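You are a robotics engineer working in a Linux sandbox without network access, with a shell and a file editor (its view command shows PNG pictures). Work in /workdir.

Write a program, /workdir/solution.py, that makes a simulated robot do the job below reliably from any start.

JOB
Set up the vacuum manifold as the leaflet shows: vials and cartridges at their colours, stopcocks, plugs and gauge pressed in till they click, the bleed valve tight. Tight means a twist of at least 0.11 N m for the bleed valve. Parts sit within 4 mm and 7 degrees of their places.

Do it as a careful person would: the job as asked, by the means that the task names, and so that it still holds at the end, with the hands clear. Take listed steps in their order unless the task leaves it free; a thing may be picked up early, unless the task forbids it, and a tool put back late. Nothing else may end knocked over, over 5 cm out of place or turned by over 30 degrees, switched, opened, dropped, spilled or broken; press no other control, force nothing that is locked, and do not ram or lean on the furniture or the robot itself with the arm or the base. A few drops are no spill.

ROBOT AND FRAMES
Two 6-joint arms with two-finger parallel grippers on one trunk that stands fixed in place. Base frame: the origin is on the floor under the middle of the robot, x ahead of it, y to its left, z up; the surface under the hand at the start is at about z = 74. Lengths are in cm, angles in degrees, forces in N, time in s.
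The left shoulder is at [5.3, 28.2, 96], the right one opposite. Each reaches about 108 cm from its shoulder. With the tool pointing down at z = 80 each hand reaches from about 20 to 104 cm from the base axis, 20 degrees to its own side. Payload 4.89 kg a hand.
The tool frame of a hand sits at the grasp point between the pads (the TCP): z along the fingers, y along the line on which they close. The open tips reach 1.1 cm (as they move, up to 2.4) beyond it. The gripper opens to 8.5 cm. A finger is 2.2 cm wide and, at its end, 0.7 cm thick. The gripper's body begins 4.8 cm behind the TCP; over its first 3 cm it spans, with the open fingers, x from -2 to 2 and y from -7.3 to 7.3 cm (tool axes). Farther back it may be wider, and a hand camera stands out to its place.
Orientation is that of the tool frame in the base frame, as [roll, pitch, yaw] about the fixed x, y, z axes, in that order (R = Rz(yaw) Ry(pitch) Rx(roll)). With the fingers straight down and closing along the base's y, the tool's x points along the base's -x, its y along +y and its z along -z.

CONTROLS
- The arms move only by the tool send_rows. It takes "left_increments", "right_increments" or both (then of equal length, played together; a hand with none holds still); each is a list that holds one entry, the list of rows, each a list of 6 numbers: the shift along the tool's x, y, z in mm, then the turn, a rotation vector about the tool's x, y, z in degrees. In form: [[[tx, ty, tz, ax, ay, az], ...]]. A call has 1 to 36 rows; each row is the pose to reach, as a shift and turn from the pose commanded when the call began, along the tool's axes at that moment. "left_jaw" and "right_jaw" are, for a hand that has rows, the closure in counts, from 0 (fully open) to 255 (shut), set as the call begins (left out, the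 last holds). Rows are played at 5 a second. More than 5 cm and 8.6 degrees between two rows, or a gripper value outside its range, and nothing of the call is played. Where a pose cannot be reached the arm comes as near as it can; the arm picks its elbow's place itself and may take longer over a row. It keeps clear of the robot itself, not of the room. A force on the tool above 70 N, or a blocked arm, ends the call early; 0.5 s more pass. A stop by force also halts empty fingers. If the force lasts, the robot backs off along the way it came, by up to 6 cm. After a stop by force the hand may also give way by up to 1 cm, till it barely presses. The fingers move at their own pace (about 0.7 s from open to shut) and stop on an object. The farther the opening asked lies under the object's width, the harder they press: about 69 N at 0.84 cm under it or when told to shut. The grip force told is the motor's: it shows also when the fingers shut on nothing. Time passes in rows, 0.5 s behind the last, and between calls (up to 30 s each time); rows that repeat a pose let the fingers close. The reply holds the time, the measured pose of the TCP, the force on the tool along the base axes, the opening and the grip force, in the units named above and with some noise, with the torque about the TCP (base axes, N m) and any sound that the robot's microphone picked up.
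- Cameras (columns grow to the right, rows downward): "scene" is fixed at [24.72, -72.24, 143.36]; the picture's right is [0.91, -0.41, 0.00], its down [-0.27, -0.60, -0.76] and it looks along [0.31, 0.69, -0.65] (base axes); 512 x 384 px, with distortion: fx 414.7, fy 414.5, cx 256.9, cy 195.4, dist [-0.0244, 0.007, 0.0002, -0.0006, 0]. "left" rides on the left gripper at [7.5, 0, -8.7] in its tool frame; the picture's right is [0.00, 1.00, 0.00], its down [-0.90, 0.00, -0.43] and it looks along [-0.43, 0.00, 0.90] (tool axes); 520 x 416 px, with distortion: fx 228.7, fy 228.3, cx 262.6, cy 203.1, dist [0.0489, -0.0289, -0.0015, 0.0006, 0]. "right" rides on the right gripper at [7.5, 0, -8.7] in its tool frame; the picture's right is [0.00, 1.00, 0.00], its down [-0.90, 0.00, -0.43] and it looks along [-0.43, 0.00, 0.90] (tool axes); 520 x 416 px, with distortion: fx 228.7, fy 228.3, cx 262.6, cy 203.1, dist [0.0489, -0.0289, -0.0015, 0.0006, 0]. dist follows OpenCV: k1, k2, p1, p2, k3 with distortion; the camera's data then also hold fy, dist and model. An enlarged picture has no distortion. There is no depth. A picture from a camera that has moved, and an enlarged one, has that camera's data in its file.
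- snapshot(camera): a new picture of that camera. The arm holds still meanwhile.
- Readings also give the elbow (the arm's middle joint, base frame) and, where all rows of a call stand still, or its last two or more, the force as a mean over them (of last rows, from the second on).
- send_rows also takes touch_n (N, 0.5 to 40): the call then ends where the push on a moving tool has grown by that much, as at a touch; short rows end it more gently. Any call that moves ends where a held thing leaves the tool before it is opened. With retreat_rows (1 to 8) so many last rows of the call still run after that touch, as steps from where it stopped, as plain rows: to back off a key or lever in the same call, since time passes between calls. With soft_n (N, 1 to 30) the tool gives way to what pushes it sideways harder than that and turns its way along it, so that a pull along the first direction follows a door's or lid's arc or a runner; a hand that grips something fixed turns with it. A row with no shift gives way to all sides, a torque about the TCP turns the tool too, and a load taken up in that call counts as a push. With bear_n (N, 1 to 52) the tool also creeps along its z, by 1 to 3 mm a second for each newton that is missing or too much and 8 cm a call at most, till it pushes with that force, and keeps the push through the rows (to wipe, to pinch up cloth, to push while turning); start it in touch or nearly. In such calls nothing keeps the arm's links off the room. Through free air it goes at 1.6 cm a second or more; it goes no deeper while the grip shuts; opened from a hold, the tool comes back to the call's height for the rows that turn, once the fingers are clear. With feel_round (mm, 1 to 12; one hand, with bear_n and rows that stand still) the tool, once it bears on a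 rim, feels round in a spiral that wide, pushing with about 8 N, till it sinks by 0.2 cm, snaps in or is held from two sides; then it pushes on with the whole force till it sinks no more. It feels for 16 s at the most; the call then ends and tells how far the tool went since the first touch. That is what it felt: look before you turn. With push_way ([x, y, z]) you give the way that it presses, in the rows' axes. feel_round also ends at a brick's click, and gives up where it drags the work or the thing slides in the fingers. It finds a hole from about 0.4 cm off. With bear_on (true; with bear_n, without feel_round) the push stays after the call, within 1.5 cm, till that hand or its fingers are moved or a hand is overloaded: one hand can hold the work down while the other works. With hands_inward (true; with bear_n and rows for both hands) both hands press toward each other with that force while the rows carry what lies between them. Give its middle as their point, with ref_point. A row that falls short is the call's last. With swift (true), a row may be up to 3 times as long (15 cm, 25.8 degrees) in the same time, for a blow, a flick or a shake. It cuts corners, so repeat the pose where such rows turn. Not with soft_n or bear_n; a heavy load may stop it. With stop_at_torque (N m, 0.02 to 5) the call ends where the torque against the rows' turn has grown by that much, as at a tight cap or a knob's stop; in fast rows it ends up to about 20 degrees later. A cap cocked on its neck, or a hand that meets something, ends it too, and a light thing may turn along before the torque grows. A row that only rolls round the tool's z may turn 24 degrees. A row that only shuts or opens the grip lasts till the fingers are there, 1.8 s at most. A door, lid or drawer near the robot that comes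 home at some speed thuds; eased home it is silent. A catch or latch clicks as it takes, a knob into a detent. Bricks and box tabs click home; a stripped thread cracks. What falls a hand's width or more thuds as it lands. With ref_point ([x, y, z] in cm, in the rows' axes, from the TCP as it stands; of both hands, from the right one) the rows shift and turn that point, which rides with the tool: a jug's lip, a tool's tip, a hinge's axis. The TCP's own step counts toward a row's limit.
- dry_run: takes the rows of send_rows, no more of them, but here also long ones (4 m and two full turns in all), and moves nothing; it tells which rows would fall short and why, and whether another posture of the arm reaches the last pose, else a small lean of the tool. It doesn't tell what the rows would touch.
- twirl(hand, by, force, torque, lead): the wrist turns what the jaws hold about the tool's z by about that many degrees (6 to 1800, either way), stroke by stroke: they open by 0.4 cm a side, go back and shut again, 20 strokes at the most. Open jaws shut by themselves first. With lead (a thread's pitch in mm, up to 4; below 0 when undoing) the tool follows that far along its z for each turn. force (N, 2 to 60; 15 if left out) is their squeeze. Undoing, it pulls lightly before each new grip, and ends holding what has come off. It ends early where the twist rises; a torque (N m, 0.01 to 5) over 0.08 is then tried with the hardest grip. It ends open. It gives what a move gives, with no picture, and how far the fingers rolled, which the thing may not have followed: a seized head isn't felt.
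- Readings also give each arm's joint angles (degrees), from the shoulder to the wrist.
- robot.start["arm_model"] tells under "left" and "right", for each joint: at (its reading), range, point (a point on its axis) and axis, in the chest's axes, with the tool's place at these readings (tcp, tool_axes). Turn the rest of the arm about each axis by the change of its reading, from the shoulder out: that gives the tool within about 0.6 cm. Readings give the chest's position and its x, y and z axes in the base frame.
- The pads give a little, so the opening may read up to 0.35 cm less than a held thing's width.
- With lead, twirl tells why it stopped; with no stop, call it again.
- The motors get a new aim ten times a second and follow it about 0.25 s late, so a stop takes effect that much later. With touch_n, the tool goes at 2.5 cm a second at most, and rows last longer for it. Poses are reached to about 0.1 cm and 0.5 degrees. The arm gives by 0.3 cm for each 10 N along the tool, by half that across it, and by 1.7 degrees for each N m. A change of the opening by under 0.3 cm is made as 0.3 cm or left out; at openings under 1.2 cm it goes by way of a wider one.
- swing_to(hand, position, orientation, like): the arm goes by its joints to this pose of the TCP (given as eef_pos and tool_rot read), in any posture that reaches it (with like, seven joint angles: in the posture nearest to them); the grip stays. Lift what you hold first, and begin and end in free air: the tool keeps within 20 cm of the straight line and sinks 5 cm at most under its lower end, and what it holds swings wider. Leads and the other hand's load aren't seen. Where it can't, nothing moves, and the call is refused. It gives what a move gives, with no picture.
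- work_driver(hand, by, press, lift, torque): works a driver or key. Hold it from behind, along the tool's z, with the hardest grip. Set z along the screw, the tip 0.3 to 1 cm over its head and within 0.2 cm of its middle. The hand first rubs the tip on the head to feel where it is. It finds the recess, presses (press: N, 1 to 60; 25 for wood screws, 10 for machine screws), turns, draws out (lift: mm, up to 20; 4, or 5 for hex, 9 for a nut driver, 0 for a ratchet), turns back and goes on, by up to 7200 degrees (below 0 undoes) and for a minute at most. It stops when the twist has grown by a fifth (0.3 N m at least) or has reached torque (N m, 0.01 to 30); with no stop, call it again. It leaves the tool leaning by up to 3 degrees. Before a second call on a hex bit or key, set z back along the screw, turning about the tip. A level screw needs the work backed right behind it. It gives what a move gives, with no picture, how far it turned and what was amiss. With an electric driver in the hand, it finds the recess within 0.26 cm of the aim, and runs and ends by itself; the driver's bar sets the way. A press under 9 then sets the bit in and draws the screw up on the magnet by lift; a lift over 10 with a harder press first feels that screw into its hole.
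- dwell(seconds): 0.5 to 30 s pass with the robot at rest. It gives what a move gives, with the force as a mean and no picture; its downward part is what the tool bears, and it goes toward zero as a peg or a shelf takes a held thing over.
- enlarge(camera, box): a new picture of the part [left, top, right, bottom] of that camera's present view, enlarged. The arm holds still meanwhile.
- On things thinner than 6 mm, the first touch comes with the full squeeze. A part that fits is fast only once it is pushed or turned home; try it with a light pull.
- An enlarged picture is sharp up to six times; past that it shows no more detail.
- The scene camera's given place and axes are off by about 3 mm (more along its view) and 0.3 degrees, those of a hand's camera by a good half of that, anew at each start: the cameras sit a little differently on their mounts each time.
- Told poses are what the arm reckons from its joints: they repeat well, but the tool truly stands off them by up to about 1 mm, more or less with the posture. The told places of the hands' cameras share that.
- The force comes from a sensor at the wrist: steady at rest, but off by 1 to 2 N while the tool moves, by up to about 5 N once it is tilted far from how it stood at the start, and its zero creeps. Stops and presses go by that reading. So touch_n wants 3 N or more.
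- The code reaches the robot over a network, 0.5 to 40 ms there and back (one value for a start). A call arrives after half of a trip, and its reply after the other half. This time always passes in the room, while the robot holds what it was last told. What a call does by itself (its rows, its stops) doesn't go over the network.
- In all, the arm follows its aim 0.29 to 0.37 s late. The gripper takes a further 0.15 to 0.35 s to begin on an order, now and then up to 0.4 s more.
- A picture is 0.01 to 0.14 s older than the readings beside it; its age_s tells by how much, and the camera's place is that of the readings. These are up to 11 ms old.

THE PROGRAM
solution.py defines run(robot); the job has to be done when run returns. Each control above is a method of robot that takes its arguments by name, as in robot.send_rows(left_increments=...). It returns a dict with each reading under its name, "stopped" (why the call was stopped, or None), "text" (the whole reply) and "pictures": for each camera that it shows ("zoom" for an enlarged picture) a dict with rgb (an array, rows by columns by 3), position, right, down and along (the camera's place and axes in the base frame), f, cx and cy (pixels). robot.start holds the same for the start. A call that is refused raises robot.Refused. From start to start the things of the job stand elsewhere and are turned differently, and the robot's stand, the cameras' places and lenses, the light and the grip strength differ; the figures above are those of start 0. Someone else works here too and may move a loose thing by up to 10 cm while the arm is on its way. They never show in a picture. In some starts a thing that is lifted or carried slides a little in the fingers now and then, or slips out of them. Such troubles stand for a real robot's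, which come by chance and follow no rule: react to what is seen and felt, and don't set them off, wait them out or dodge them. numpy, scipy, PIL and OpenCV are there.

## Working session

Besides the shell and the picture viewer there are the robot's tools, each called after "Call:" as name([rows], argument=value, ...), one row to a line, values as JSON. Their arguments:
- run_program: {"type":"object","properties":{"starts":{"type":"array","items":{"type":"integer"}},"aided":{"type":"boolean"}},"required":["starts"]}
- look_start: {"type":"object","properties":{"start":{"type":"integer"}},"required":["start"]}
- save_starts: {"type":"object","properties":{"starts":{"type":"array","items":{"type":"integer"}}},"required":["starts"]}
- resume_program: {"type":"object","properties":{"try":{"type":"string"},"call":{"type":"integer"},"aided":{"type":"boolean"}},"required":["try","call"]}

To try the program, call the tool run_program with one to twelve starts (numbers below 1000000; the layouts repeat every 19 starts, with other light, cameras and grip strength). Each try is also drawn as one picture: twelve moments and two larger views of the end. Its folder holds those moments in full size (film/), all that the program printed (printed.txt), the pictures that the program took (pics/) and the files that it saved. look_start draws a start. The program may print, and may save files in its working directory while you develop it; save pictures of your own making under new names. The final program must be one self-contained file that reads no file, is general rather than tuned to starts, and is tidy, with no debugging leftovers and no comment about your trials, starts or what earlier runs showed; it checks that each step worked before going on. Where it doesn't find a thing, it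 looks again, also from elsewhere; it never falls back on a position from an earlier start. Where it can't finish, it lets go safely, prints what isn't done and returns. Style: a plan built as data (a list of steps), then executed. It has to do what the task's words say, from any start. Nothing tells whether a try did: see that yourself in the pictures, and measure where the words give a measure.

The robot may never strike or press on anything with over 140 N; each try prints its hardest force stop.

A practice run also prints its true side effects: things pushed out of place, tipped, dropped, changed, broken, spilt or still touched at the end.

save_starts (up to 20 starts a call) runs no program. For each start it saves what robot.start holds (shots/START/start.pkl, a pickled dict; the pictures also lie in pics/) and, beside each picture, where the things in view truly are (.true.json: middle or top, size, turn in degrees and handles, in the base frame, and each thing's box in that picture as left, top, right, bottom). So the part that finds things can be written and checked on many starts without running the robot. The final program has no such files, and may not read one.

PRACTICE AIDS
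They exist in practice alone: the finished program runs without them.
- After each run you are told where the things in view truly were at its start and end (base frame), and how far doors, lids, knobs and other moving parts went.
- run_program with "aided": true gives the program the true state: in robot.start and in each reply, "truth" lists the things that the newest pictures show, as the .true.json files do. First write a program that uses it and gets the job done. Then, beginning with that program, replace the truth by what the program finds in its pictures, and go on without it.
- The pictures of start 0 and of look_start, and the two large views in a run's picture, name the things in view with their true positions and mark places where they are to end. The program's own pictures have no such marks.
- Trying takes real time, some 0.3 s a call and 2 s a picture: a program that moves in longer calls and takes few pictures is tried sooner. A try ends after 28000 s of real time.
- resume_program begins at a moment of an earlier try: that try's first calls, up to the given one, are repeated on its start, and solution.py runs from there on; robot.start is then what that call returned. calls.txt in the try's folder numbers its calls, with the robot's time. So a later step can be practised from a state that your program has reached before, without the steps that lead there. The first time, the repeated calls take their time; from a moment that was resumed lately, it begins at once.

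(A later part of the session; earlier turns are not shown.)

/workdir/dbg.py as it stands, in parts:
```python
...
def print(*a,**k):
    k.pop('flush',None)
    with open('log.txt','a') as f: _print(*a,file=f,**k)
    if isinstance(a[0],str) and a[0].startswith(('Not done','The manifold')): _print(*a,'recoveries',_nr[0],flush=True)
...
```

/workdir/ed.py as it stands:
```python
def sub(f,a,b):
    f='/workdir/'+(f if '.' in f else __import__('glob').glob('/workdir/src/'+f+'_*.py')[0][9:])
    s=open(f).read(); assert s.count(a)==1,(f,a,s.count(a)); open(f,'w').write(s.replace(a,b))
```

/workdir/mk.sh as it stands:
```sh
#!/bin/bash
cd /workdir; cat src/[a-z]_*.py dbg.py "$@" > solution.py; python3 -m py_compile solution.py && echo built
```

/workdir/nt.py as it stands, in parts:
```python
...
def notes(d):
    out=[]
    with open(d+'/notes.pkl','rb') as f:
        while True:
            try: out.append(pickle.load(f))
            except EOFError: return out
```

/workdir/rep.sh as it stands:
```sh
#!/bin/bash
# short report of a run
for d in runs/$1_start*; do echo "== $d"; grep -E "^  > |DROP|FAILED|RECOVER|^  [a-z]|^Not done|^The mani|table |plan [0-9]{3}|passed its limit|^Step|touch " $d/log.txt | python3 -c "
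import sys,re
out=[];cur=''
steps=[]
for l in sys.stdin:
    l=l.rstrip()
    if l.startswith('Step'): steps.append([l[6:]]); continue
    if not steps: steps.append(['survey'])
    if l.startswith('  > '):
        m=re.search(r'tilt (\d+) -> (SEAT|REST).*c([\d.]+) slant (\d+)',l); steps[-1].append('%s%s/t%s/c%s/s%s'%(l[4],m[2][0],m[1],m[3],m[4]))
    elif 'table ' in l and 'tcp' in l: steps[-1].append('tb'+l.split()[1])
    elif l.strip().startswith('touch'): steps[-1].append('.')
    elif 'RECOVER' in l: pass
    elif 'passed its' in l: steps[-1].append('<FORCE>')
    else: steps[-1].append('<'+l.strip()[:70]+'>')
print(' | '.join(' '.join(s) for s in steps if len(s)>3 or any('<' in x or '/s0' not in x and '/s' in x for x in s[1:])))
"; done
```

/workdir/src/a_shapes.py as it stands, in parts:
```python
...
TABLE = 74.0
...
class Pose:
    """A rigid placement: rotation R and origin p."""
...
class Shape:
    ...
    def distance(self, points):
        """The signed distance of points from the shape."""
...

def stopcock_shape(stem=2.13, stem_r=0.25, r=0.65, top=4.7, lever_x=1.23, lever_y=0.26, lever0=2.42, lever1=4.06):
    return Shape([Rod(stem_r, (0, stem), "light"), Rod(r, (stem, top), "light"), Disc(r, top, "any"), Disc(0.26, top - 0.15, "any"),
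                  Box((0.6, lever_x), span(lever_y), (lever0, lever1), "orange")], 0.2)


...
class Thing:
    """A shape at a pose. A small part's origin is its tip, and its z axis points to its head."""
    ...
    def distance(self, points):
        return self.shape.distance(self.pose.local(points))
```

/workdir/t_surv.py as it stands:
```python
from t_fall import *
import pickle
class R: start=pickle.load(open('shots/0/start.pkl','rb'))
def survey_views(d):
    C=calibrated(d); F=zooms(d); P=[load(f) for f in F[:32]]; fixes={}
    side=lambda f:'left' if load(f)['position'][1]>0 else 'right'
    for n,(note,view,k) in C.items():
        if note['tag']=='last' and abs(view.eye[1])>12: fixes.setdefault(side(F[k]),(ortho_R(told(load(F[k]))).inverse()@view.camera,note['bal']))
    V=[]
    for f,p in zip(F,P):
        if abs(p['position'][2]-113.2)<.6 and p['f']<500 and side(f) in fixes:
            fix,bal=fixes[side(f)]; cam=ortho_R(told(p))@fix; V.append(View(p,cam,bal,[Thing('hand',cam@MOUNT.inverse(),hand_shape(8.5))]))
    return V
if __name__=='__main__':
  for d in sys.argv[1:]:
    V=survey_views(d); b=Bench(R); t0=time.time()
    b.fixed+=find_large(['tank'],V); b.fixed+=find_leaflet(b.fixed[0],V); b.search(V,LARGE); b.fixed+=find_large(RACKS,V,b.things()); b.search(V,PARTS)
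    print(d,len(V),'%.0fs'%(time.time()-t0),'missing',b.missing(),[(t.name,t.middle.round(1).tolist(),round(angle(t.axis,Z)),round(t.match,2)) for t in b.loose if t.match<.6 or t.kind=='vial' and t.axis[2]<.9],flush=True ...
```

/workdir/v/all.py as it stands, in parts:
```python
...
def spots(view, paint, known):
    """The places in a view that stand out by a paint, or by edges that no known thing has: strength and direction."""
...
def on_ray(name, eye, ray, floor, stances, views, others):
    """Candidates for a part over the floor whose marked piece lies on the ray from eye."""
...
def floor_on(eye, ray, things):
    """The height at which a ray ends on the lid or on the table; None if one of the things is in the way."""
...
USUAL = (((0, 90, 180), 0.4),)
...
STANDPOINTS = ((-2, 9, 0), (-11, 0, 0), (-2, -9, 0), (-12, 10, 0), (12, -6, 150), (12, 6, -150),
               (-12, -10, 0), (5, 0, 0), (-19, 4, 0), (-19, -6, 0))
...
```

View /workdir/v/a.png

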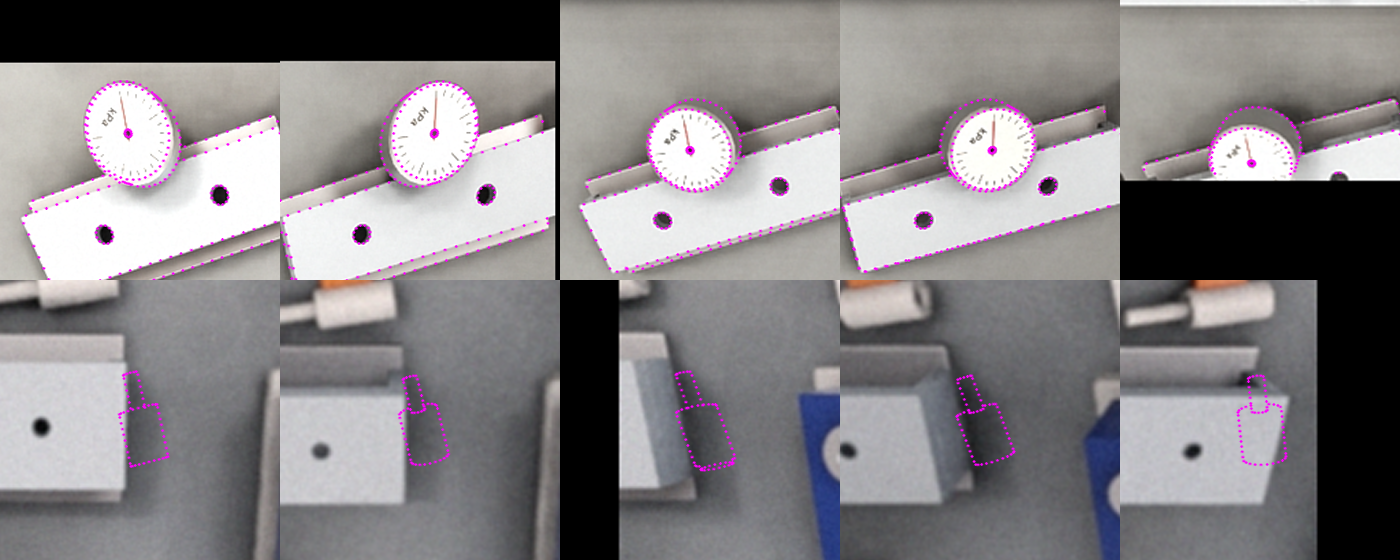

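```bash
cd /workdir; OMP_NUM_THREADS=1 python3 - <<'E'
from t_surv import *
d='runs/022_start49'; V=survey_views(d); T=[Thing(a,Pose(r,p)) for a,r,p in notes(d)[0]['things']]
T=[t for t in T if t.name!='gauge']; solid=[o for o in T if o.kind!='rack']
rays=sorted(((s,v.eye,ray) for v in V for s,ray in spots(v,'detail',T)),key=lambda r:-r[0])
for s,eye,ray in rays[:30]:
    p=eye+ray*(77.5-eye[2])/ray[2]; f=floor_on(eye,ray,solid); near=np.linalg.norm(p[:2]-[71.4,-37])<4
    print('%.2f'%s,p[:2],f,[(t.middle,round(t.match,2)) for t in on_ray('gauge',eye,ray,f,USUAL,V,T)] if near and f else '')
E
```

```text
1.26 [39.93 36.86] 74.0 
1.18 [40.6  49.96] 74.0 
1.16 [42.33 59.27] 74.0 
1.14 [39.93 23.17] 74.0 
1.08 [ 39.96 -53.44] 74.0 
1.05 [40.53 52.35] 74.0 
1.00 [ 40.03 -39.66] 74.0 
0.86 [30.17 18.76] 74.0 
0.84 [ 40.02 -25.79] 74.0 
0.83 [30.13  5.33] 74.0 
0.82 [30.18 32.44] 74.0 
0.78 [ 30.19 -18.89] 74.0 
0.77 [ 43.05 -66.84] 74.0 
0.74 [30.15 -5.43] 74.0 
0.70 [ 30.16 -32.56] 74.0 
0.68 [ 69.79 -36.39] 74.0 [(array([ 71.39, -37.05,  76.21]), np.float64(0.63)), (array([ 71.18, -35.19,  76.79]), np.float64(0.29)), (array([ 70.87, -35.11,  76.93]), np.float64(0.26))]
0.67 [ 70.3  -37.41] 74.0 [(array([ 71.41, -37.05,  76.19]), np.float64(0.62)), (array([ 72.56, -38.56,  76.04]), np.float64(0.31)), (array([ 71.25, -37.46,  77.21]), np.float64(0.27))]
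0.66 [30.24 35.44] 74.0 
0.64 [87.89 58.69] 74.0 
0.63 [ 69.97 -37.44] 74.0 [(array([ 71.4 , -37.05,  76.2 ]), np.float64(0.62)), (array([ 71.24, -34.97,  76.39]), np.float64(0.26)), (array([ 71.24, -37.47,  77.15]), np.float64(0.27))]
0.59 [ 57.51 -14.97] None 
0.58 [43.61 60.44] 74.0 
0.58 [ 30.11 -35.19] 74.0 
0.58 [79.04 58.72] 74.0 
0.57 [69.4  58.71] 74.0 
0.56 [43.66 57.47] 74.0 
0.42 [50.31 58.72] 74.0 
0.40 [28.83 11.34] 74.0 
0.39 [ 71.9  -28.22] 74.0 
0.38 [42.4  -1.93] 74.0 
```

```bash
cd /workdir; python3 - <<'E'
from ed import sub
sub('c','''    solid = [o for o in others if o.kind != "rack"]
''','''    def promise(strength, eye, ray):
        place = eye + ray * (TABLE + 2 - eye[2]) / ray[2]
        return strength / (8 + max(min(other.distance(place[None])[0] for other in others), 2))

    solid = [o for o in others if o.kind != "rack"]
''')
sub('c','key=lambda r: -r[0])','key=lambda spot: -promise(*spot))')
E
export OMP_NUM_THREADS=1; (python3 t_surv.py runs/022_start{54,20,48,49} runs/020_start1{0,1,5} > v/o1.txt & python3 t_surv.py runs/022_start{53,55,56} runs/018_start* > v/o2.txt; wait); cat v/o1.txt v/o2.txt | sed 's/np.float64//g' | cut -c1-330
```

```text
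runs/022_start54 24 17s missing {} [('green vial', [48.7, 17.1, 78.1], 0, (0.56)), ('yellow vial', [48.8, 30.3, 78.2], 0, (0.59))]
runs/022_start20 24 24s missing {} [('blue vial', [64.6, 29.0, 78.1], 0, (0.57))]
runs/022_start48 24 23s missing {} [('red vial', [50.7, 25.8, 78.2], 0, (0.6)), ('blue vial', [51.0, 30.2, 78.1], 0, (0.59))]
runs/022_start49 24 23s missing {} [('red vial', [57.7, 27.0, 78.0], 0, (0.53))]
runs/020_start10 24 25s missing {} [('green vial', [50.4, 21.4, 77.9], 0, (0.59)), ('blue vial', [51.0, 30.2, 78.2], 0, (0.58))]
runs/020_start11 24 25s missing {} [('red cartridge', [70.1, 31.2, 78.5], 0, (0.6)), ('green vial', [56.7, 22.6, 78.1], 0, (0.58)), ('blue vial', [58.8, 31.1, 78.2], 0, (0.57)), ('red vial', [57.8, 26.9, 78.0], 0, (0.54))]
runs/020_start15 24 25s missing {} [('blue vial', [49.7, 22.0, 78.2], 0, (0.59)), ('green vial', [48.6, 13.2, 78.2], 0, (0.58)), ('yellow vial', [50.3, 26.3, 78.3], 0, (0.58))]
runs/022_start53 24 20s missing {} []
runs/022_start55 24 22s missing {} [('green vial', [59.7, 28.2, 78.1], 0, (0.48))]
runs/022_start56 24 68s missing {} [('green vial', [55.2, 16.2, 78.2], 0, (0.55))]
runs/018_start25 24 25s missing {} [('green vial', [54.5, 13.8, 78.2], 0, (0.6))]
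runs/018_start5 24 26s missing {} []
runs/018_start7 24 34s missing {} [('yellow vial', [60.7, 33.0, 78.1], 0, (0.58)), ('red vial', [59.0, 24.4, 78.2], 0, (0.6)), ('green vial', [58.2, 20.0, 78.1], 0, (0.51))]
runs/018_start8 24 25s missing {} [('green vial', [65.4, 21.6, 78.0], 0, (0.6))]
runs/018_start9 24 27s missing {} [('green vial', [51.6, 20.2, 78.0], 0, (0.57)), ('plug', [51.2, -26.2, 74.4], 91, (0.45))]
```

```bash
cd /workdir; export OMP_NUM_THREADS=1; (timeout 560 python3 t_plan.py 1 3 5 7 9 11 13 15 17 > v/o1.txt & timeout 560 python3 t_plan.py 2 4 6 8 10 12 14 16 18 > v/o2.txt; wait); cat v/o1.txt v/o2.txt | sed 's/stopcock/sc/g; s/cartridge/ca/g' | cut -c1-420
```

```text
1 48s r plug(92) c0.8 sl42 50>42 ex1 8s | r sc(93) REST(90) c0.9 sl54 39>36 ex2 4s | r sc(90) REST(90) c2.3 sl90 25>25 ex1 6s | r sc(90) REST(90) c2.4 sl90 25>10 ex2 3s | r sc(90) c1.4 sl42 48>42 ex1 2s | green ca missing. | 
3 154s r plug(99) REST(90) c0.8 sl130 31>40 ex1 6s | r sc(90) REST(90) c1.0 sl130 40>40 ex1 10s | r sc(90) REST(90) c1.0 sl66 24>24 ex1 6s | r sc(90) c1.3 sl54 36>54 ex1 2s | r sc(91) REST(90) c1.1 sl130 39>40 ex1 100s
5 45s r plug(93) c1.6 sl42 51>42 ex1 0s | r plug(86) REST(90) c1.5 sl61 25>29 ex1 5s | r sc(90) REST(90) c1.2 sl90 0>0 ex1 2s | r sc(93) REST(90) c1.8 sl110 17>20 ex2 3s | r sc(90) REST(90) c1.3 sl90 0>0 ex1 2s | r sc(79) REST(90) c1.7 sl79 0>11 ex1 5s | r sc(90) c1.6 sl42 48>42 ex1 2s
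7 46s r plug(89) REST(90) c1.5 sl89 0>1 ex1 5s | r sc(89) REST(90) c1.8 sl89 0>1 ex1 9s | r sc(90) c1.6 sl42 48>42 ex1 2s
9 45s r plug(91) c1.4 sl90 1>90 ex1 2s | r plug(91) REST(90) c1.5 sl91 0>1 ex1 5s | r plug(90) c1.6 sl66 24>66 ex1 5s | r sc(84) c1.5 sl54 30>54 ex1 2s | r sc(98) REST(90) c2.3 sl98 0>8 ex1 5s | r sc(104) REST(90) c1.2 sl110 6>20 ex2 3s
11 60s r plug(93) c0.9 sl90 3>90 ex1 8s | r plug(91) REST(90) c1.4 sl66 25>24 ex1 12s | r sc(90) REST(90) c1.0 sl130 40>40 ex1 7s
13 159s r plug(92) c1.3 sl90 2>90 ex1 5s | r plug(102) REST(90) c1.3 sl66 36>24 ex1 11s | r sc(90) REST(90) c1.0 sl66 24>24 ex1 7s | r sc(90) c1.6 sl42 48>42 ex1 2s | r sc(102) REST(90) c1.7 sl89 15>8 ex2 4s | r sc(90) c1.5 sl54 36>54 ex1 4s | r sc(90) REST(90) c0.9 sl130 40>40 ex1 101s
2 43s r gauge(154) REST(90) c1.1 sl130 24>40 ex1 3s | r plug(91) c1.2 sl54 37>54 ex1 8s | r plug(89) REST(90) c1.4 sl89 0>1 ex1 5s | l sc(87) REST(90) c2.9 sl97 15>8 ex2 3s
4 50s r gauge(155) REST(90) c1.0 sl130 26>42 ex1 2s | r plug(91) REST(90) c1.4 sl91 0>1 ex1 9s | r sc(90) REST(90) c2.0 sl90 25>25 ex1 2s | r sc(87) REST(90) c1.5 sl87 0>15 ex1 4s | r sc(90) c1.4 sl42 48>42 ex1 2s
6 45s r gauge(180) REST(90) c1.6 sl130 50>42 ex1 2s | r plug(89) REST(90) c2.3 sl89 0>1 ex1 6s | r sc(90) REST(90) c1.6 sl90 0>0 ex1 4s
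8 164s r sc(90) REST(90) c1.2 sl66 24>24 ex1 136s
10 75s r sc(92) REST(90) c2.1 sl117 25>27 ex2 13s | r sc(90) c1.4 sl42 48>42 ex1 4s | r sc(88) REST(90) c1.0 sl130 42>40 ex1 16s | r sc(91) REST(90) c2.5 sl91 0>15 ex1 5s
12 174s r sc(91) REST(90) c1.6 sl66 25>24 ex1 3s | r sc(91) REST(90) c2.3 sl91 0>1 ex1 144s | r sc(90) c1.9 sl42 48>42 ex1 2s | l yellow ca(87) REST(90) c2.0 sl94 25>24 ex1 1s | red ca missing. | 
```

```bash
cd /workdir; pgrep -af "t_plan|t_surv" ; grep -c "def can_rest\|def promise\|STANDPOINTS = \|def clamps" src/*.py; echo "" > v/cfg.py; ./mk.sh v/cfg.py
```

```text
src/a_shapes.py:0
src/b_vision.py:0
src/c_search.py:2
src/d_arm.py:0
src/e_bench.py:1
src/f_grasp.py:1
src/g_moves.py:0
src/h_skills.py:0
src/i_plan.py:0
built
```

Call:
run_program(starts=[20,53,54], aided=true)

```text
start 20: the program ran to its end; ended at 1700 s after 844 calls; force stops 0; side effects: none; picture: runs/023_start20/film.png
truly, at the start (base frame, cm): vial carrier middle [53.7, 26.1, 78.3], turned -87.0 degrees; manifold lid middle [56.8, -1.7, 76.2], turned 99.0 degrees; red-banded vial middle [64.2, 24.6, 78.2], turned -94.0 degrees; red-banded cartridge middle [87.2, 21.1, 77.7], turned -19.0 degrees; yellow-banded vial middle [64.9, 33.4, 78.2], turned -94.0 degrees; yellow-banded cartridge middle [85.6, 12.5, 77.7], turned -141.0 degrees; green-banded vial middle [63.9, 20.2, 78.2], turned -94.0 degrees; green-banded cartridge middle [91.1, 21.4, 77.7], turned -8.0 degrees; blue-banded vial middle [64.6, 29.0, 78.2], turned -94.0 degrees; blue-banded cartridge middle [76.8, 22.8, 78.5], turned -90.0 degrees; luer stopcock middle [69.1, -22.9, 74.6], turned -88.0 degrees; luer stopcock middle [63.2, -36.7, 74.6], turned -84.0 degrees;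 luer stopcock middle [70.1, -42.8, 75.1], turned -171.0 degrees; luer stopcock middle [78.4, -46.8, 74.6], turned -35.0 degrees; blanking plug middle [61.4, -22.6, 74.7], turned 55.0 degrees; blanking plug middle [56.2, -42.8, 74.7], turned -147.0 degrees
truly, at the end (base frame, cm): vial carrier middle [70.2, -2.5, 79.3], turned -90.0 degrees; manifold lid middle [70.2, -2.4, 85.4], turned 90.0 degrees; red-banded vial middle [70.1, 3.9, 79.2], turned -49.0 degrees; red-banded cartridge middle [70.2, 4.0, 90.9], turned -94.0 degrees; yellow-banded vial middle [70.1, 0.7, 79.2], turned -139.0 degrees; yellow-banded cartridge middle [70.2, 0.8, 90.9], turned -126.0 degrees; green-banded vial middle [70.1, -5.8, 79.2], turned -140.0 degrees; green-banded cartridge middle [70.2, -5.6, 90.9], turned -83.0 degrees; blue-banded vial middle [70.1, -8.8, 79.2], turned -124.0 degrees; blue-banded cartridge middle [70.2, -8.8, 90.9], turned -90.0 degrees; luer stopcock middle [69.9, 4.0, 85.9], turned -90.0 degrees; luer stopcock middle [69.9, -8.8, 85.9], turned -89.0 degrees; luer stopcock middle [69.9, 0.8, 85.9], turned -90.0 degrees; luer stopcock middle [69.9, -5.6, 85.9], turned -90.0 degrees; blanking plug middle [70.2, 7.2, 86.0], turned -179.0 degrees; blanking plug middle [70.2, -12.0, 86.0], turned 180.0 degrees
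The manifold is set up. recoveries 0

start 53: the program ran to its end; ended at 1929 s after 977 calls; force stops 0; side effects: none; picture: runs/023_start53/film.png
truly, at the start (base frame, cm): vial carrier middle [39.6, 18.7, 78.3], turned -84.0 degrees; manifold lid middle [40.8, -8.9, 76.2], turned -83.0 degrees; red-banded vial middle [49.1, 17.6, 78.2], turned -97.0 degrees; red-banded cartridge middle [69.8, 19.9, 77.7], turned -48.0 degrees; yellow-banded vial middle [50.3, 26.3, 78.2], turned -97.0 degrees; yellow-banded cartridge middle [63.8, 3.6, 77.7], turned -102.0 degrees; green-banded vial middle [48.6, 13.2, 78.2], turned -97.0 degrees; green-banded cartridge middle [65.4, 28.5, 77.7], turned -98.0 degrees; blue-banded vial middle [49.7, 22.0, 78.2], turned -97.0 degrees; blue-banded cartridge middle [59.2, 19.4, 78.5], turned -87.0 degrees; luer stopcock middle [54.1, -29.2, 74.6], turned 45.0 degrees; luer stopcock middle [51.5, -38.8, 77.2], turned -90.0 degrees; luer stopcock middle [56.1, -43.3, 74.6], turned 146.0 degrees; luer stopcock middle [42.0, -56.0, 74.6], turned -86.0 degrees; blanking plug middle [44.3, -27.7, 74.7], turned 176.0 degrees; blanking plug middle [37.3, -28.4, 74.7], turned 29.0 degrees
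truly, at the end (base frame, cm): vial carrier middle [55.2, -7.6, 79.3], turned -90.0 degrees; manifold lid middle [55.4, -7.4, 85.4], turned -90.0 degrees; red-banded vial middle [55.2, -1.2, 79.2], turned -172.0 degrees; red-banded cartridge middle [55.4, -1.0, 91.0], turned -108.0 degrees; yellow-banded vial middle [55.2, -4.4, 79.2], turned -143.0 degrees; yellow-banded cartridge middle [55.4, -4.2, 90.9], turned -87.0 degrees; green-banded vial middle [55.1, -10.8, 79.2], turned -97.0 degrees; green-banded cartridge middle [55.4, -10.6, 90.9], turned -158.0 degrees; blue-banded vial middle [55.3, -13.9, 79.2], turned -53.0 degrees; blue-banded cartridge middle [55.4, -13.8, 90.9], turned -72.0 degrees; luer stopcock middle [55.1, -4.2, 85.9], turned -90.0 degrees; luer stopcock middle [55.1, -13.8, 85.9], turned -90.0 degrees; luer stopcock middle [55.1, -1.0, 85.9], turned -90.0 degrees; luer stopcock middle [55.1, -10.6, 85.9], turned -90.0 degrees; blanking plug middle [55.4, 2.2, 86.0], turned 154.0 degrees; blanking plug middle [55.4, -17.0, 86.0], turned -42.0 degrees
The manifold is set up. recoveries 2

start 54: the program ran to its end; ended at 1808 s after 884 calls; force stops 0; side effects: none; picture: runs/023_start54/film.png
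truly, at the start (base frame, cm): vial carrier middle [38.5, 28.8, 78.3], turned -95.0 degrees; manifold lid middle [42.7, -1.7, 76.3], turned -67.0 degrees; red-banded vial middle [48.6, 21.6, 78.2], turned -90.0 degrees; red-banded cartridge middle [56.2, 26.0, 77.7], turned 33.0 degrees; yellow-banded vial middle [48.6, 30.4, 78.2], turned -90.0 degrees; yellow-banded cartridge middle [63.7, 12.4, 77.7], turned 77.0 degrees; green-banded vial middle [48.6, 17.2, 78.2], turned -90.0 degrees; green-banded cartridge middle [63.1, 45.6, 77.7], turned -30.0 degrees; blue-banded vial middle [48.6, 26.0, 78.2], turned -90.0 degrees; blue-banded cartridge middle [75.2, 16.3, 77.7], turned 128.0 degrees; luer stopcock middle [49.1, -18.2, 74.6], turned 180.0 degrees; luer stopcock middle [46.2, -24.4, 74.6], turned 104.0 degrees; luer stopcock middle [55.4, -37.8, 74.6], turned 132.0 degrees; luer stopcock middle [42.7, -41.8, 74.6], turned 53.0 degrees; blanking plug middle [38.6, -21.6, 74.7], turned 91.0 degrees; blanking plug middle [35.5, -36.1, 74.7], turned -79.0 degrees
truly, at the end (base frame, cm): vial carrier middle [55.3, -2.6, 79.3], turned -90.0 degrees; manifold lid middle [55.4, -2.5, 85.4], turned -90.0 degrees; red-banded vial middle [55.3, 3.7, 79.2], turned -166.0 degrees; red-banded cartridge middle [55.4, 3.9, 91.0], turned -42.0 degrees; yellow-banded vial middle [55.3, 0.6, 79.2], turned -136.0 degrees; yellow-banded cartridge middle [55.4, 0.7, 90.9], turned 93.0 degrees; green-banded vial middle [55.2, -5.7, 79.2], turned -150.0 degrees; green-banded cartridge middle [55.4, -5.7, 90.9], turned -120.0 degrees; blue-banded vial middle [55.2, -9.0, 79.2], turned -60.0 degrees; blue-banded cartridge middle [55.4, -8.9, 90.9], turned 144.0 degrees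; luer stopcock middle [55.1, 3.9, 86.0], turned -90.0 degrees; luer stopcock middle [55.1, 0.7, 85.9], turned -89.0 degrees; luer stopcock middle [55.1, -5.7, 85.9], turned -90.0 degrees; luer stopcock middle [55.1, -8.9, 85.9], turned -90.0 degrees; blanking plug middle [55.4, -12.1, 86.0], turned -180.0 degrees; blanking plug middle [55.4, 7.1, 86.0], turned 180.0 degrees
The manifold is set up. recoveries 1
```

```bash
cd /workdir && ./rep.sh 023 | tail -60; cat mkfinal.py
```

```text
== runs/023_start20
right plug rS/t90/c0.6/s42 tb-0.14 . | left plug rS/t89/c0.8/s42 tb-0.21 . | stopcock at blue rS/t90/c0.9/s54 tb-0.20 . | stopcock at green rS/t96/c1.5/s42 tb-0.07 . | stopcock at yellow rR/t94/c2.0/s93 . rS/t90/c0.8/s42 tb-0.24 . | stopcock at red rR/t90/c2.2/s90 tb-0.29 . rS/t89/c1.4/s42 tb-0.21 . | red cartridge lS/t0/c0.1/s0 . <The manifold is set up.>
== runs/023_start53
lid rS/t0/c0.0/s0 <the lid slipped out of the fingers> rS/t0/c0.1/s0 . | right plug rS/t89/c0.8/s90 tb-0.24 . | left plug rR/t91/c1.2/s66 tb-0.15 . rS/t91/c0.7/s42 tb-0.17 . | stopcock at green rR/t90/c1.9/s102 tb-0.23 . rS/t91/c1.4/s54 tb-0.16 <the stopcock slipped out of the fingers> rR/t90/c1.3/s130 tb-0.19 . rS/t90/c1.3/s54 tb-0.25 . | stopcock at yellow rR/t90/c2.3/s90 tb-0.33 . rS/t91/c0.9/s54 tb-0.21 . | stopcock at red rR/t90/c0.9/s54 tb-0.18 . rS/t91/c1.6/s42 tb-0.12 . | red cartridge lS/t0/c0.1/s0 . <The manifold is set up.>
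== runs/023_start54
right plug rS/t90/c0.7/s42 tb-0.16 . | left plug rS/t91/c0.8/s42 tb-0.21 . | stopcock at blue rS/t90/c1.3/s54 tb-0.26 <the fingers missed the stopcock> rS/t90/c0.9/s42 tb-0.17 . | stopcock at green rR/t91/c1.9/s91 tb-0.27 . rS/t91/c1.5/s54 tb-0.25 . | stopcock at yellow rR/t90/c1.5/s90 tb-0.13 . rS/t91/c1.0/s54 tb-0.22 . | stopcock at red rR/t91/c2.9/s91 tb-0.30 . rS/t92/c1.4/s42 tb-0.21 . | red cartridge lS/t0/c0.1/s0 . <The manifold is set up.>
import glob,re,py_compile
s=''.join(open(f).read() for f in sorted(glob.glob('/workdir/src/[a-z]_*.py')))
s=''.join(l for l in s.splitlines(True) if not l.lstrip().startswith(('note(','state(','describe(','print("     off"')))
open('/workdir/solution.py','w').write(s); py_compile.compile('/workdir/solution.py'); print(len(s.splitlines()),'lines')
```

```bash
cd /workdir && cp -r src src_ctx8 && python3 mkfinal.py && python3 -m pyflakes solution.py; grep -n "truth\|open(\|pickle" solution.py | head; sed -n 1,330p solution.py
```

```text
2127 lines
"""Sets up the vacuum manifold with two arms, by the leaflet's steps.

Things are found by fitting the outlines of simple shape models to pictures of
the hand cameras. Lengths are in cm, angles in degrees, forces in N.
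"""
import functools
import itertools
from collections import namedtuple

import cv2
import numpy as np
from scipy import ndimage
from scipy.spatial.transform import Rotation

# ---------------------------------------------------------------- geometry

X, Y, Z = np.eye(3)
TABLE = 74.0


def unit(v):
    v = np.asarray(v, float)
    return v / np.maximum(np.linalg.norm(v, axis=-1, keepdims=True), 1e-9)


def turn(axis, degrees):
    return Rotation.from_rotvec(unit(axis) * np.radians(degrees)).as_matrix()


def angle(a, b):
    return float(np.degrees(np.arccos(np.clip(unit(a) @ unit(b), -1, 1))))


def heading(v):
    return float(np.degrees(np.arctan2(v[1], v[0])))


def wrap(degrees):
    return (degrees + 180) % 360 - 180


def swing(a, b):
    """The smallest rotation that takes direction a to direction b."""
    axis = np.cross(unit(a), unit(b))
    if np.linalg.norm(axis) < 1e-8:
        axis = np.cross(a, X if abs(a[0]) < 0.9 else Y)
    return turn(axis, angle(a, b))


class Pose:
    """A rigid placement: rotation R and origin p."""

    def __init__(self, R=None, p=(0, 0, 0)):
        self.R = np.eye(3) if R is None else np.asarray(R, float)
        self.p = np.asarray(p, float)

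    def __matmul__(self, other):
        return Pose(self.R @ other.R, self.R @ other.p + self.p)

    def __call__(self, points):
        return np.asarray(points, float) @ self.R.T + self.p

    def local(self, points):
        return (np.asarray(points, float) - self.p) @ self.R

    def inverse(self):
        return Pose(self.R.T, -self.R.T @ self.p)

    def moved(self, shift):
        return Pose(self.R, self.p + shift)

    def turned(self, R, about):
        return Pose(R @ self.R, R @ (self.p - about) + about)

    def toward(self, other, share):
        spin = Rotation.from_matrix(self.R.T @ other.R).as_rotvec()
        return Pose(self.R @ Rotation.from_rotvec(spin * share).as_matrix(),
                    self.p + (other.p - self.p) * share)

    def apart(self, other):
        """Distance and angle to another pose."""
        spin = Rotation.from_matrix(self.R.T @ other.R).magnitude()
        return float(np.linalg.norm(other.p - self.p)), float(np.degrees(spin))


# ------------------------------------------------------------ shape models

COLOURS = ("red", "yellow", "green", "blue")
HUES = {"red": (358, 13), "orange": (24, 12), "yellow": (49, 12), "green": (133, 30), "blue": (224, 20)}
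PAINTS = ("any", "light", "dark", "colour") + tuple(HUES)

# Paint says how a piece stands out from what is around it; None: it is not looked for.
Box = namedtuple("Box", "x y z paint")
Rod = namedtuple("Rod", "r z paint at", defaults=((0, 0),))
Band = namedtuple("Band", "r z paint at", defaults=((0, 0),))
Disc = namedtuple("Disc", "r z paint at facing", defaults=((0, 0), Z))
Patch = namedtuple("Patch", "x y z paint facing", defaults=(Z,))


def span(half, middle=0.0):
    return middle - half, middle + half


class Shape:
    """Boxes and upright rods, with bands, discs and patches painted on them."""

    def __init__(self, pieces, step=0.25, face=None):
        self.pieces, self.step, self.face = pieces, step, face
        boxes = [p for p in pieces if isinstance(p, Box)]
        rods = [p for p in pieces if isinstance(p, Rod)]
        self.boxes = np.array([[b.x, b.y, b.z] for b in boxes], float).reshape(-1, 3, 2)
        self.rods = np.array([[*r.at, r.r, *r.z] for r in rods], float).reshape(-1, 5)
        x, y, r, z0, z1 = self.rods.T
        ends = np.vstack([self.boxes[:, :, 0], self.boxes[:, :, 1], np.c_[x - r, y - r, z0], np.c_[x + r, y + r, z1]])
        self.low, self.high = ends.min(0), ends.max(0)
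        self.middle = (self.low + self.high) / 2
        self.reach = np.linalg.norm(self.high - self.low) / 2
        self.sided = [p for p in pieces if isinstance(p, (Rod, Band)) and p.paint]
        self.holes = [p for p in pieces if isinstance(p, Disc) and p.paint == "dark"]
        self.edges = self._edges()
        cores = [np.linspace([*r.at, r.z[0] + 0.1], [*r.at, r.z[1] - 0.1], 4) for r in rods if r.z[1] - r.z[0] > 0.5]
        cores += [np.linspace(np.mean(b[:3], 1) - Y * np.ptp(b.y) * 0.45, np.mean(b[:3], 1) + Y * np.ptp(b.y) * 0.45, 9) for b in boxes]
        self.core = np.vstack(cores)
        self.hull = self.skin(0.3 if self.reach < 5 else 1.2)

    def _edges(self):
        """Points on the edges: place, tangent, the two faces' normals, paint and length."""
        rows = []

        def add(points, tangent, face_a, face_b, paint, length, mark):
            n = len(points)
            columns = [np.broadcast_to(c, (n, 3)) for c in (points, tangent, face_a, face_b)]
            rows.append(np.column_stack(columns + [np.tile([PAINTS.index(paint), length / n, mark], (n, 1))]))

        def line(a, b, face_a, face_b, paint, mark=0):
            length = np.linalg.norm(b - a)
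            n = max(2, round(length / self.step))
            add(a + np.outer((np.arange(n) + 0.5) / n, b - a), unit(b - a), face_a, face_b, paint, length, mark)

        def circle(piece, z, face, mark):
            n = max(12, round(2 * np.pi * piece.r / min(self.step, 0.3)))
            a = np.arange(n) * 2 * np.pi / n
            out = np.c_[np.cos(a), np.sin(a), np.zeros(n)]
            faces = (face, out) if isinstance(piece, Disc) else (out, face)
            add(out * piece.r + [*piece.at, z], np.cross(Z, out), *faces, piece.paint, 2 * np.pi * piece.r, mark)

        for piece in self.pieces:
            if piece.paint is None:
                continue
            if isinstance(piece, Disc):
                circle(piece, piece.z, piece.facing, 1)
            elif isinstance(piece, (Rod, Band)):
                for z, face in zip(piece.z, (-Z, Z)):
                    circle(piece, z, face, int(isinstance(piece, Band)))
            elif isinstance(piece, Patch):
                (x0, x1), (y0, y1) = piece.x, piece.y
                corners = np.array([[x0, y0, piece.z], [x1, y0, piece.z], [x1, y1, piece.z], [x0, y1, piece.z]], float)
                for i, out in enumerate((-Y, X, Y, -X)):
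                    line(corners[i], corners[(i + 1) % 4], piece.facing, out, piece.paint, 1)
            else:
                limits = np.array(piece[:3], float)
                for k, s, t in itertools.product(range(3), (0, 1), (0, 1)):
                    i, j = (k + 1) % 3, (k + 2) % 3
                    ends = np.zeros((2, 3))
                    ends[:, k], ends[:, i], ends[:, j] = limits[k], limits[i, s], limits[j, t]
                    line(*ends, np.eye(3)[i] * (2 * s - 1), np.eye(3)[j] * (2 * t - 1), piece.paint)
        return np.vstack(rows) if rows else np.zeros((0, 15))

    def outline(self, eye):
        """The edges seen from eye, as rows of place, tangent, outward direction, paint and length."""
        e = self.edges
        sight = unit(eye - e[:, :3])
        facing, sees_b = (sight * e[:, 6:9]).sum(1), (sight * e[:, 9:12]).sum(1) > 0
        mark = e[:, 14] > 0
        outward = e[:, 9:12] + e[:, 6:9] * ~mark[:, None]
        lengths = e[:, 13] * np.where(mark, np.minimum(facing / 0.3, 1), 1)
        raised = 0.2 * e[:, 6:9] * mark[:, None]
        rows = [np.c_[e[:, :6], outward, e[:, 12], lengths, raised][np.where(mark, facing > 0.08, (facing > 0) != sees_b)]]
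        for piece in self.sided:
            dx, dy = eye[0] - piece.at[0], eye[1] - piece.at[1]
            distance = np.hypot(dx, dy)
            if distance > piece.r * 1.05:
                length = piece.z[1] - piece.z[0]
                n = max(2, round(length / min(self.step, 0.3)))
                a = np.repeat(np.arctan2(dy, dx) + np.arccos(piece.r / distance) * np.array([-1, 1]), n)
                side = np.zeros((2 * n, 14))
                side[:, 6], side[:, 7], side[:, 5] = np.cos(a), np.sin(a), 1
                side[:, :2] = side[:, 6:8] * piece.r + piece.at
                side[:, 2] = np.tile(piece.z[0] + (np.arange(n) + 0.5) * length / n, 2)
                side[:, 9:11] = PAINTS.index(piece.paint), length / n
                rows.append(side)
        rows = np.vstack(rows)
        return rows[~self.hides(rows[:, :3] + rows[:, 11:], eye, -0.04)]

    def hides(self, points, eye, grow=0.0):
        """Which points the shape, grown by so much, hides from eye."""
        ray = eye - points
        ray = np.where(np.abs(ray) < 1e-9, 1e-9, ray)[:, None]
        start = points[:, None]
        a = (self.boxes[:, :, 0] - grow - start) / ray
        b = (self.boxes[:, :, 1] + grow - start) / ray
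        enter, leave = np.minimum(a, b).max(2), np.maximum(a, b).min(2)
        hidden = ((enter < leave) & (leave > 0) & (enter < 1)).any(1)
        if len(self.rods):
            off = start[..., :2] - self.rods[:, :2]
            flat = (ray[..., :2] ** 2).sum(2)
            nearest = -(off * ray[..., :2]).sum(2) / flat
            inside = nearest ** 2 - ((off ** 2).sum(2) - (self.rods[:, 2] + grow) ** 2) / flat
            half = np.sqrt(np.maximum(inside, 0))
            a = (self.rods[:, 3] - grow - start[..., 2]) / ray[..., 2]
            b = (self.rods[:, 4] + grow - start[..., 2]) / ray[..., 2]
            enter = np.maximum(nearest - half, np.minimum(a, b))
            leave = np.minimum(nearest + half, np.maximum(a, b))
            hidden |= ((enter < leave) & (leave > 0) & (enter < 1)).any(1)
        return hidden

    def distance(self, points):
        """The signed distance of points from the shape."""
        points = points[:, None]
        box = np.maximum(self.boxes[:, :, 0] - points, points - self.boxes[:, :, 1])
        radial = np.linalg.norm(points[..., :2] - self.rods[:, :2], axis=2) - self.rods[:, 2]
        rod = np.stack([radial, np.maximum(self.rods[:, 3] - points[..., 2], points[..., 2] - self.rods[:, 4])], 2)
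        solid = np.hstack([np.linalg.norm(np.maximum(d, 0), axis=2) + np.minimum(d.max(2), 0) for d in (box, rod)]).min(1)
        for hole in self.holes:
            inside = hole.r + 0.1 - np.linalg.norm(points[:, 0, :2] - hole.at, axis=1)
            solid = np.maximum(solid, np.minimum(inside, points[:, 0, 2]))
        return solid

    def skin(self, step):
        """Points all over the surface."""
        def spaced(low, high):
            return np.linspace(low, high, max(2, int(np.ceil((high - low) / step)) + 1))

        points = []
        for limits in self.boxes:
            grid = np.stack(np.meshgrid(*[spaced(*pair) for pair in limits]), 3).reshape(-1, 3)
            points.append(grid[((grid == limits[:, 0]) | (grid == limits[:, 1])).any(1)])
        for x, y, r, z0, z1 in self.rods:
            a = np.linspace(0, 2 * np.pi, max(8, int(2 * np.pi * r / step)), endpoint=False)
            points += [np.c_[x + r * np.cos(a), y + r * np.sin(a), np.full(len(a), z)] for z in spaced(z0, z1)]
        return np.vstack(points)


PITCH = 3.2
LEAFLET_LEAN, LEAFLET_FOOT = 31, 0.75
SLOTS = (-2 * PITCH, -PITCH, PITCH, 2 * PITCH)
END_SLOTS = (-3 * PITCH, 3 * PITCH)
PLATE_TOP, TANK_TOP = 0.98, 10.0
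VALVE_PORT, GAUGE_PORT = np.array([-2.8, -16.7, 5.0]), np.array([2.8, -16.7, 5.0])
LID_UNDERSIDE, LID_TOP, LID_PORT = 0.8, 1.68, 2.3
CARRIER_FLOOR, CARRIER_TOP = 0.38, 4.18


def tank_shape(tank_x=3.6, tank_y=12.2, wall=0.6, plate_x=5.22, plate_y0=-19.07, plate_y1=13.02, plate_z=PLATE_TOP,
               block_x=4.58, block_y=-16.7, block_w=1.69, block_z=4.4, port_x=2.8, port_z=5.0, port_r=0.92,
               patch_x=-3.81, patch_y=1.2):
    pieces = [Box(span(plate_x), (plate_y0, plate_y1), (0, plate_z), None), Patch(span(plate_x), (plate_y0, plate_y1), plate_z, "light"),
              Box(span(block_x), span(block_w, block_y), (plate_z, block_z), "blue"),
              Box(span(0.5), (block_y, -tank_y), (2.2, 3.2), None)]
    for s in (-1, 1):
        pieces += [Box(span(wall / 2, s * (tank_x - wall / 2)), span(tank_y), (plate_z, TANK_TOP), None),
                   Box(span(tank_x), span(wall / 2, s * (tank_y - wall / 2)), (plate_z, TANK_TOP), None),
                   Rod(port_r, (block_z, port_z), None, (s * port_x, block_y)),
                   Disc(port_r, port_z, "light", (s * port_x, block_y))]
    pieces += [Patch((-plate_x, patch_x), span(patch_y, y), plate_z, "colour") for y in SLOTS]
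    return Shape(pieces, 0.3, Patch(span(block_x), span(block_w, block_y), block_z, "blue"))


def lid_shape(x=3.9, y=12.5, z0=LID_UNDERSIDE, z1=LID_TOP, port_z=LID_PORT, port_r=0.7, knob_r=0.85, knob_z=4.3):
    pieces = [Box(span(x), span(y), (z0, z1), None), Patch(span(x), span(y), z1, "light"),
              Box(span(2.9), span(11.4), (0, z0), None), Rod(knob_r, (z1, knob_z), "blue")]
    for at in SLOTS + END_SLOTS:
        pieces += [Rod(port_r, (z1, port_z), "any", (0, at))]
    return Shape(pieces, 0.6, pieces[1])


def carrier_shape(x=2.85, y=11.45, z=CARRIER_FLOOR, top_x=1.8, top_y=8.5, top_z=CARRIER_TOP, hole_r=0.97, knob_r=0.68, knob_z=8.6):
    pieces = [Box(span(x), span(y), (0, z), None), Patch(span(x), span(y), z, "light"), Patch(span(x), span(y), 0, "light", -Z),
              Box(span(top_x), span(top_y), (z, top_z), None), Patch(span(top_x), span(top_y), top_z, "any"),
              Rod(knob_r, (top_z, knob_z), "blue")]
    return Shape(pieces + [Disc(hole_r, top_z, "dark", (0, at)) for at in SLOTS], 0.6, pieces[1])


def rack_shape(holes, pitch, y, top, hole_r, x=2.0, foot_x=2.79, foot_z=0.4, sheet=0.5):
    pieces = [Box(span(foot_x), span(y), (0, foot_z), None), Patch(span(foot_x), span(y), foot_z, "light"),
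              Box(span(x), span(y), (top - sheet, top), None), Patch(span(x), span(y), top, "any")]
    pieces += [Box(span(x), span(0.2, s * (y - 0.2)), (foot_z, top - sheet), None) for s in (-1, 1)]
    pieces += [Disc(hole_r, top, "dark", (0, (i - (holes - 1) / 2) * pitch)) for i in range(holes)]
    return Shape(pieces, 0.6, pieces[3])


def cartridge_shape(colour, tip=1.0, r=0.78, band0=3.52, band1=6.52, flange_r=1.01, top=7.3, packing=2.4, bore=0.65):
    return Shape([Rod(0.24, (0, tip), "light"), Rod(r, (tip, packing), "light"), Rod(r, (packing, top - 0.15), None),
                  Band(r + 0.01, (band0, band1), colour), Rod(flange_r, (top - 0.15, top), "light"), Disc(bore, top, "any")])


def vial_shape(colour, r=0.87, band0=4.38, band1=7.15, top=7.4):
    return Shape([Rod(r, (0, top), None), Band(r + 0.01, (band0, band1), colour), Disc(r + 0.02, top, "any")])


def stopcock_shape(stem=2.13, stem_r=0.25, r=0.65, top=4.7, lever_x=1.23, lever_y=0.26, lever0=2.42, lever1=4.06):
    return Shape([Rod(stem_r, (0, stem), "light"), Rod(r, (stem, top), "light"), Disc(r, top, "any"), Disc(0.26, top - 0.15, "any"),
                  Box((0.6, lever_x), span(lever_y), (lever0, lever1), "orange")], 0.2)


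def plug_shape(stem=1.22, stem_r=0.25, r=0.69, top=3.2):
    return Shape([Rod(stem_r, (0, stem), "dark"), Rod(r, (stem, 3.03), "dark"), Rod(0.56, (3.03, top), None), Disc(0.56, top, "any")], 0.2)


def gauge_shape(stem=1.4, stem_r=0.33, neck=2.45, neck_r=0.7, r=2.06, rim=4.1, top=4.27, dial_r=1.91):
    return Shape([Rod(stem_r, (0, stem), "any"), Rod(neck_r, (stem, neck), "any"), Rod(r, (neck, rim), "any"),
                  Rod(dial_r, (rim, top), None), Disc(dial_r, top, "light"), Disc(0.15, top, "any"), Disc(r, neck, "light", facing=-Z),
                  Disc(neck_r, stem, "any", facing=-Z), Disc(stem_r, 0, "any", facing=-Z)], 0.3)


def valve_shape(stem=1.0, stem_r=0.36, neck=1.78, neck_r=0.6, r=1.29, top=3.03):
    return Shape([Rod(stem_r, (0, stem), "any"), Rod(neck_r, (stem, neck), "any"), Rod(r, (neck, top), "red")], 0.2)


def leaflet_shape(y=21.0, z=29.7):
    sheet = Box((0, 0.3), span(y), (LEAFLET_FOOT, LEAFLET_FOOT + z), "light")
    return Shape([sheet, Box((0.02, 3), span(y - 0.1), (0, z), None)], 1.0, Patch((0.38, 0.39), span(y), 0.65, "light"))


SHAPES = {
    "leaflet": leaflet_shape(), "tank": tank_shape(), "lid": lid_shape(), "carrier": carrier_shape(),
    "vial rack": rack_shape(4, 4.4, 9.4, 3.6, 0.88), "cartridge rack": rack_shape(4, 4.4, 9.4, 1.78, 0.29),
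    "stopcock rack": rack_shape(4, 4.4, 9.4, 2.97, 0.29), "plug rack": rack_shape(2, 4.4, 5.0, 1.98, 0.29),
    "gauge rack": rack_shape(2, 6.5, 7.1, 2.2, 0.44),
    "stopcock": stopcock_shape(), "plug": plug_shape(), "gauge": gauge_shape(), "valve": valve_shape(),
python3.13: No module named pyflakes
```

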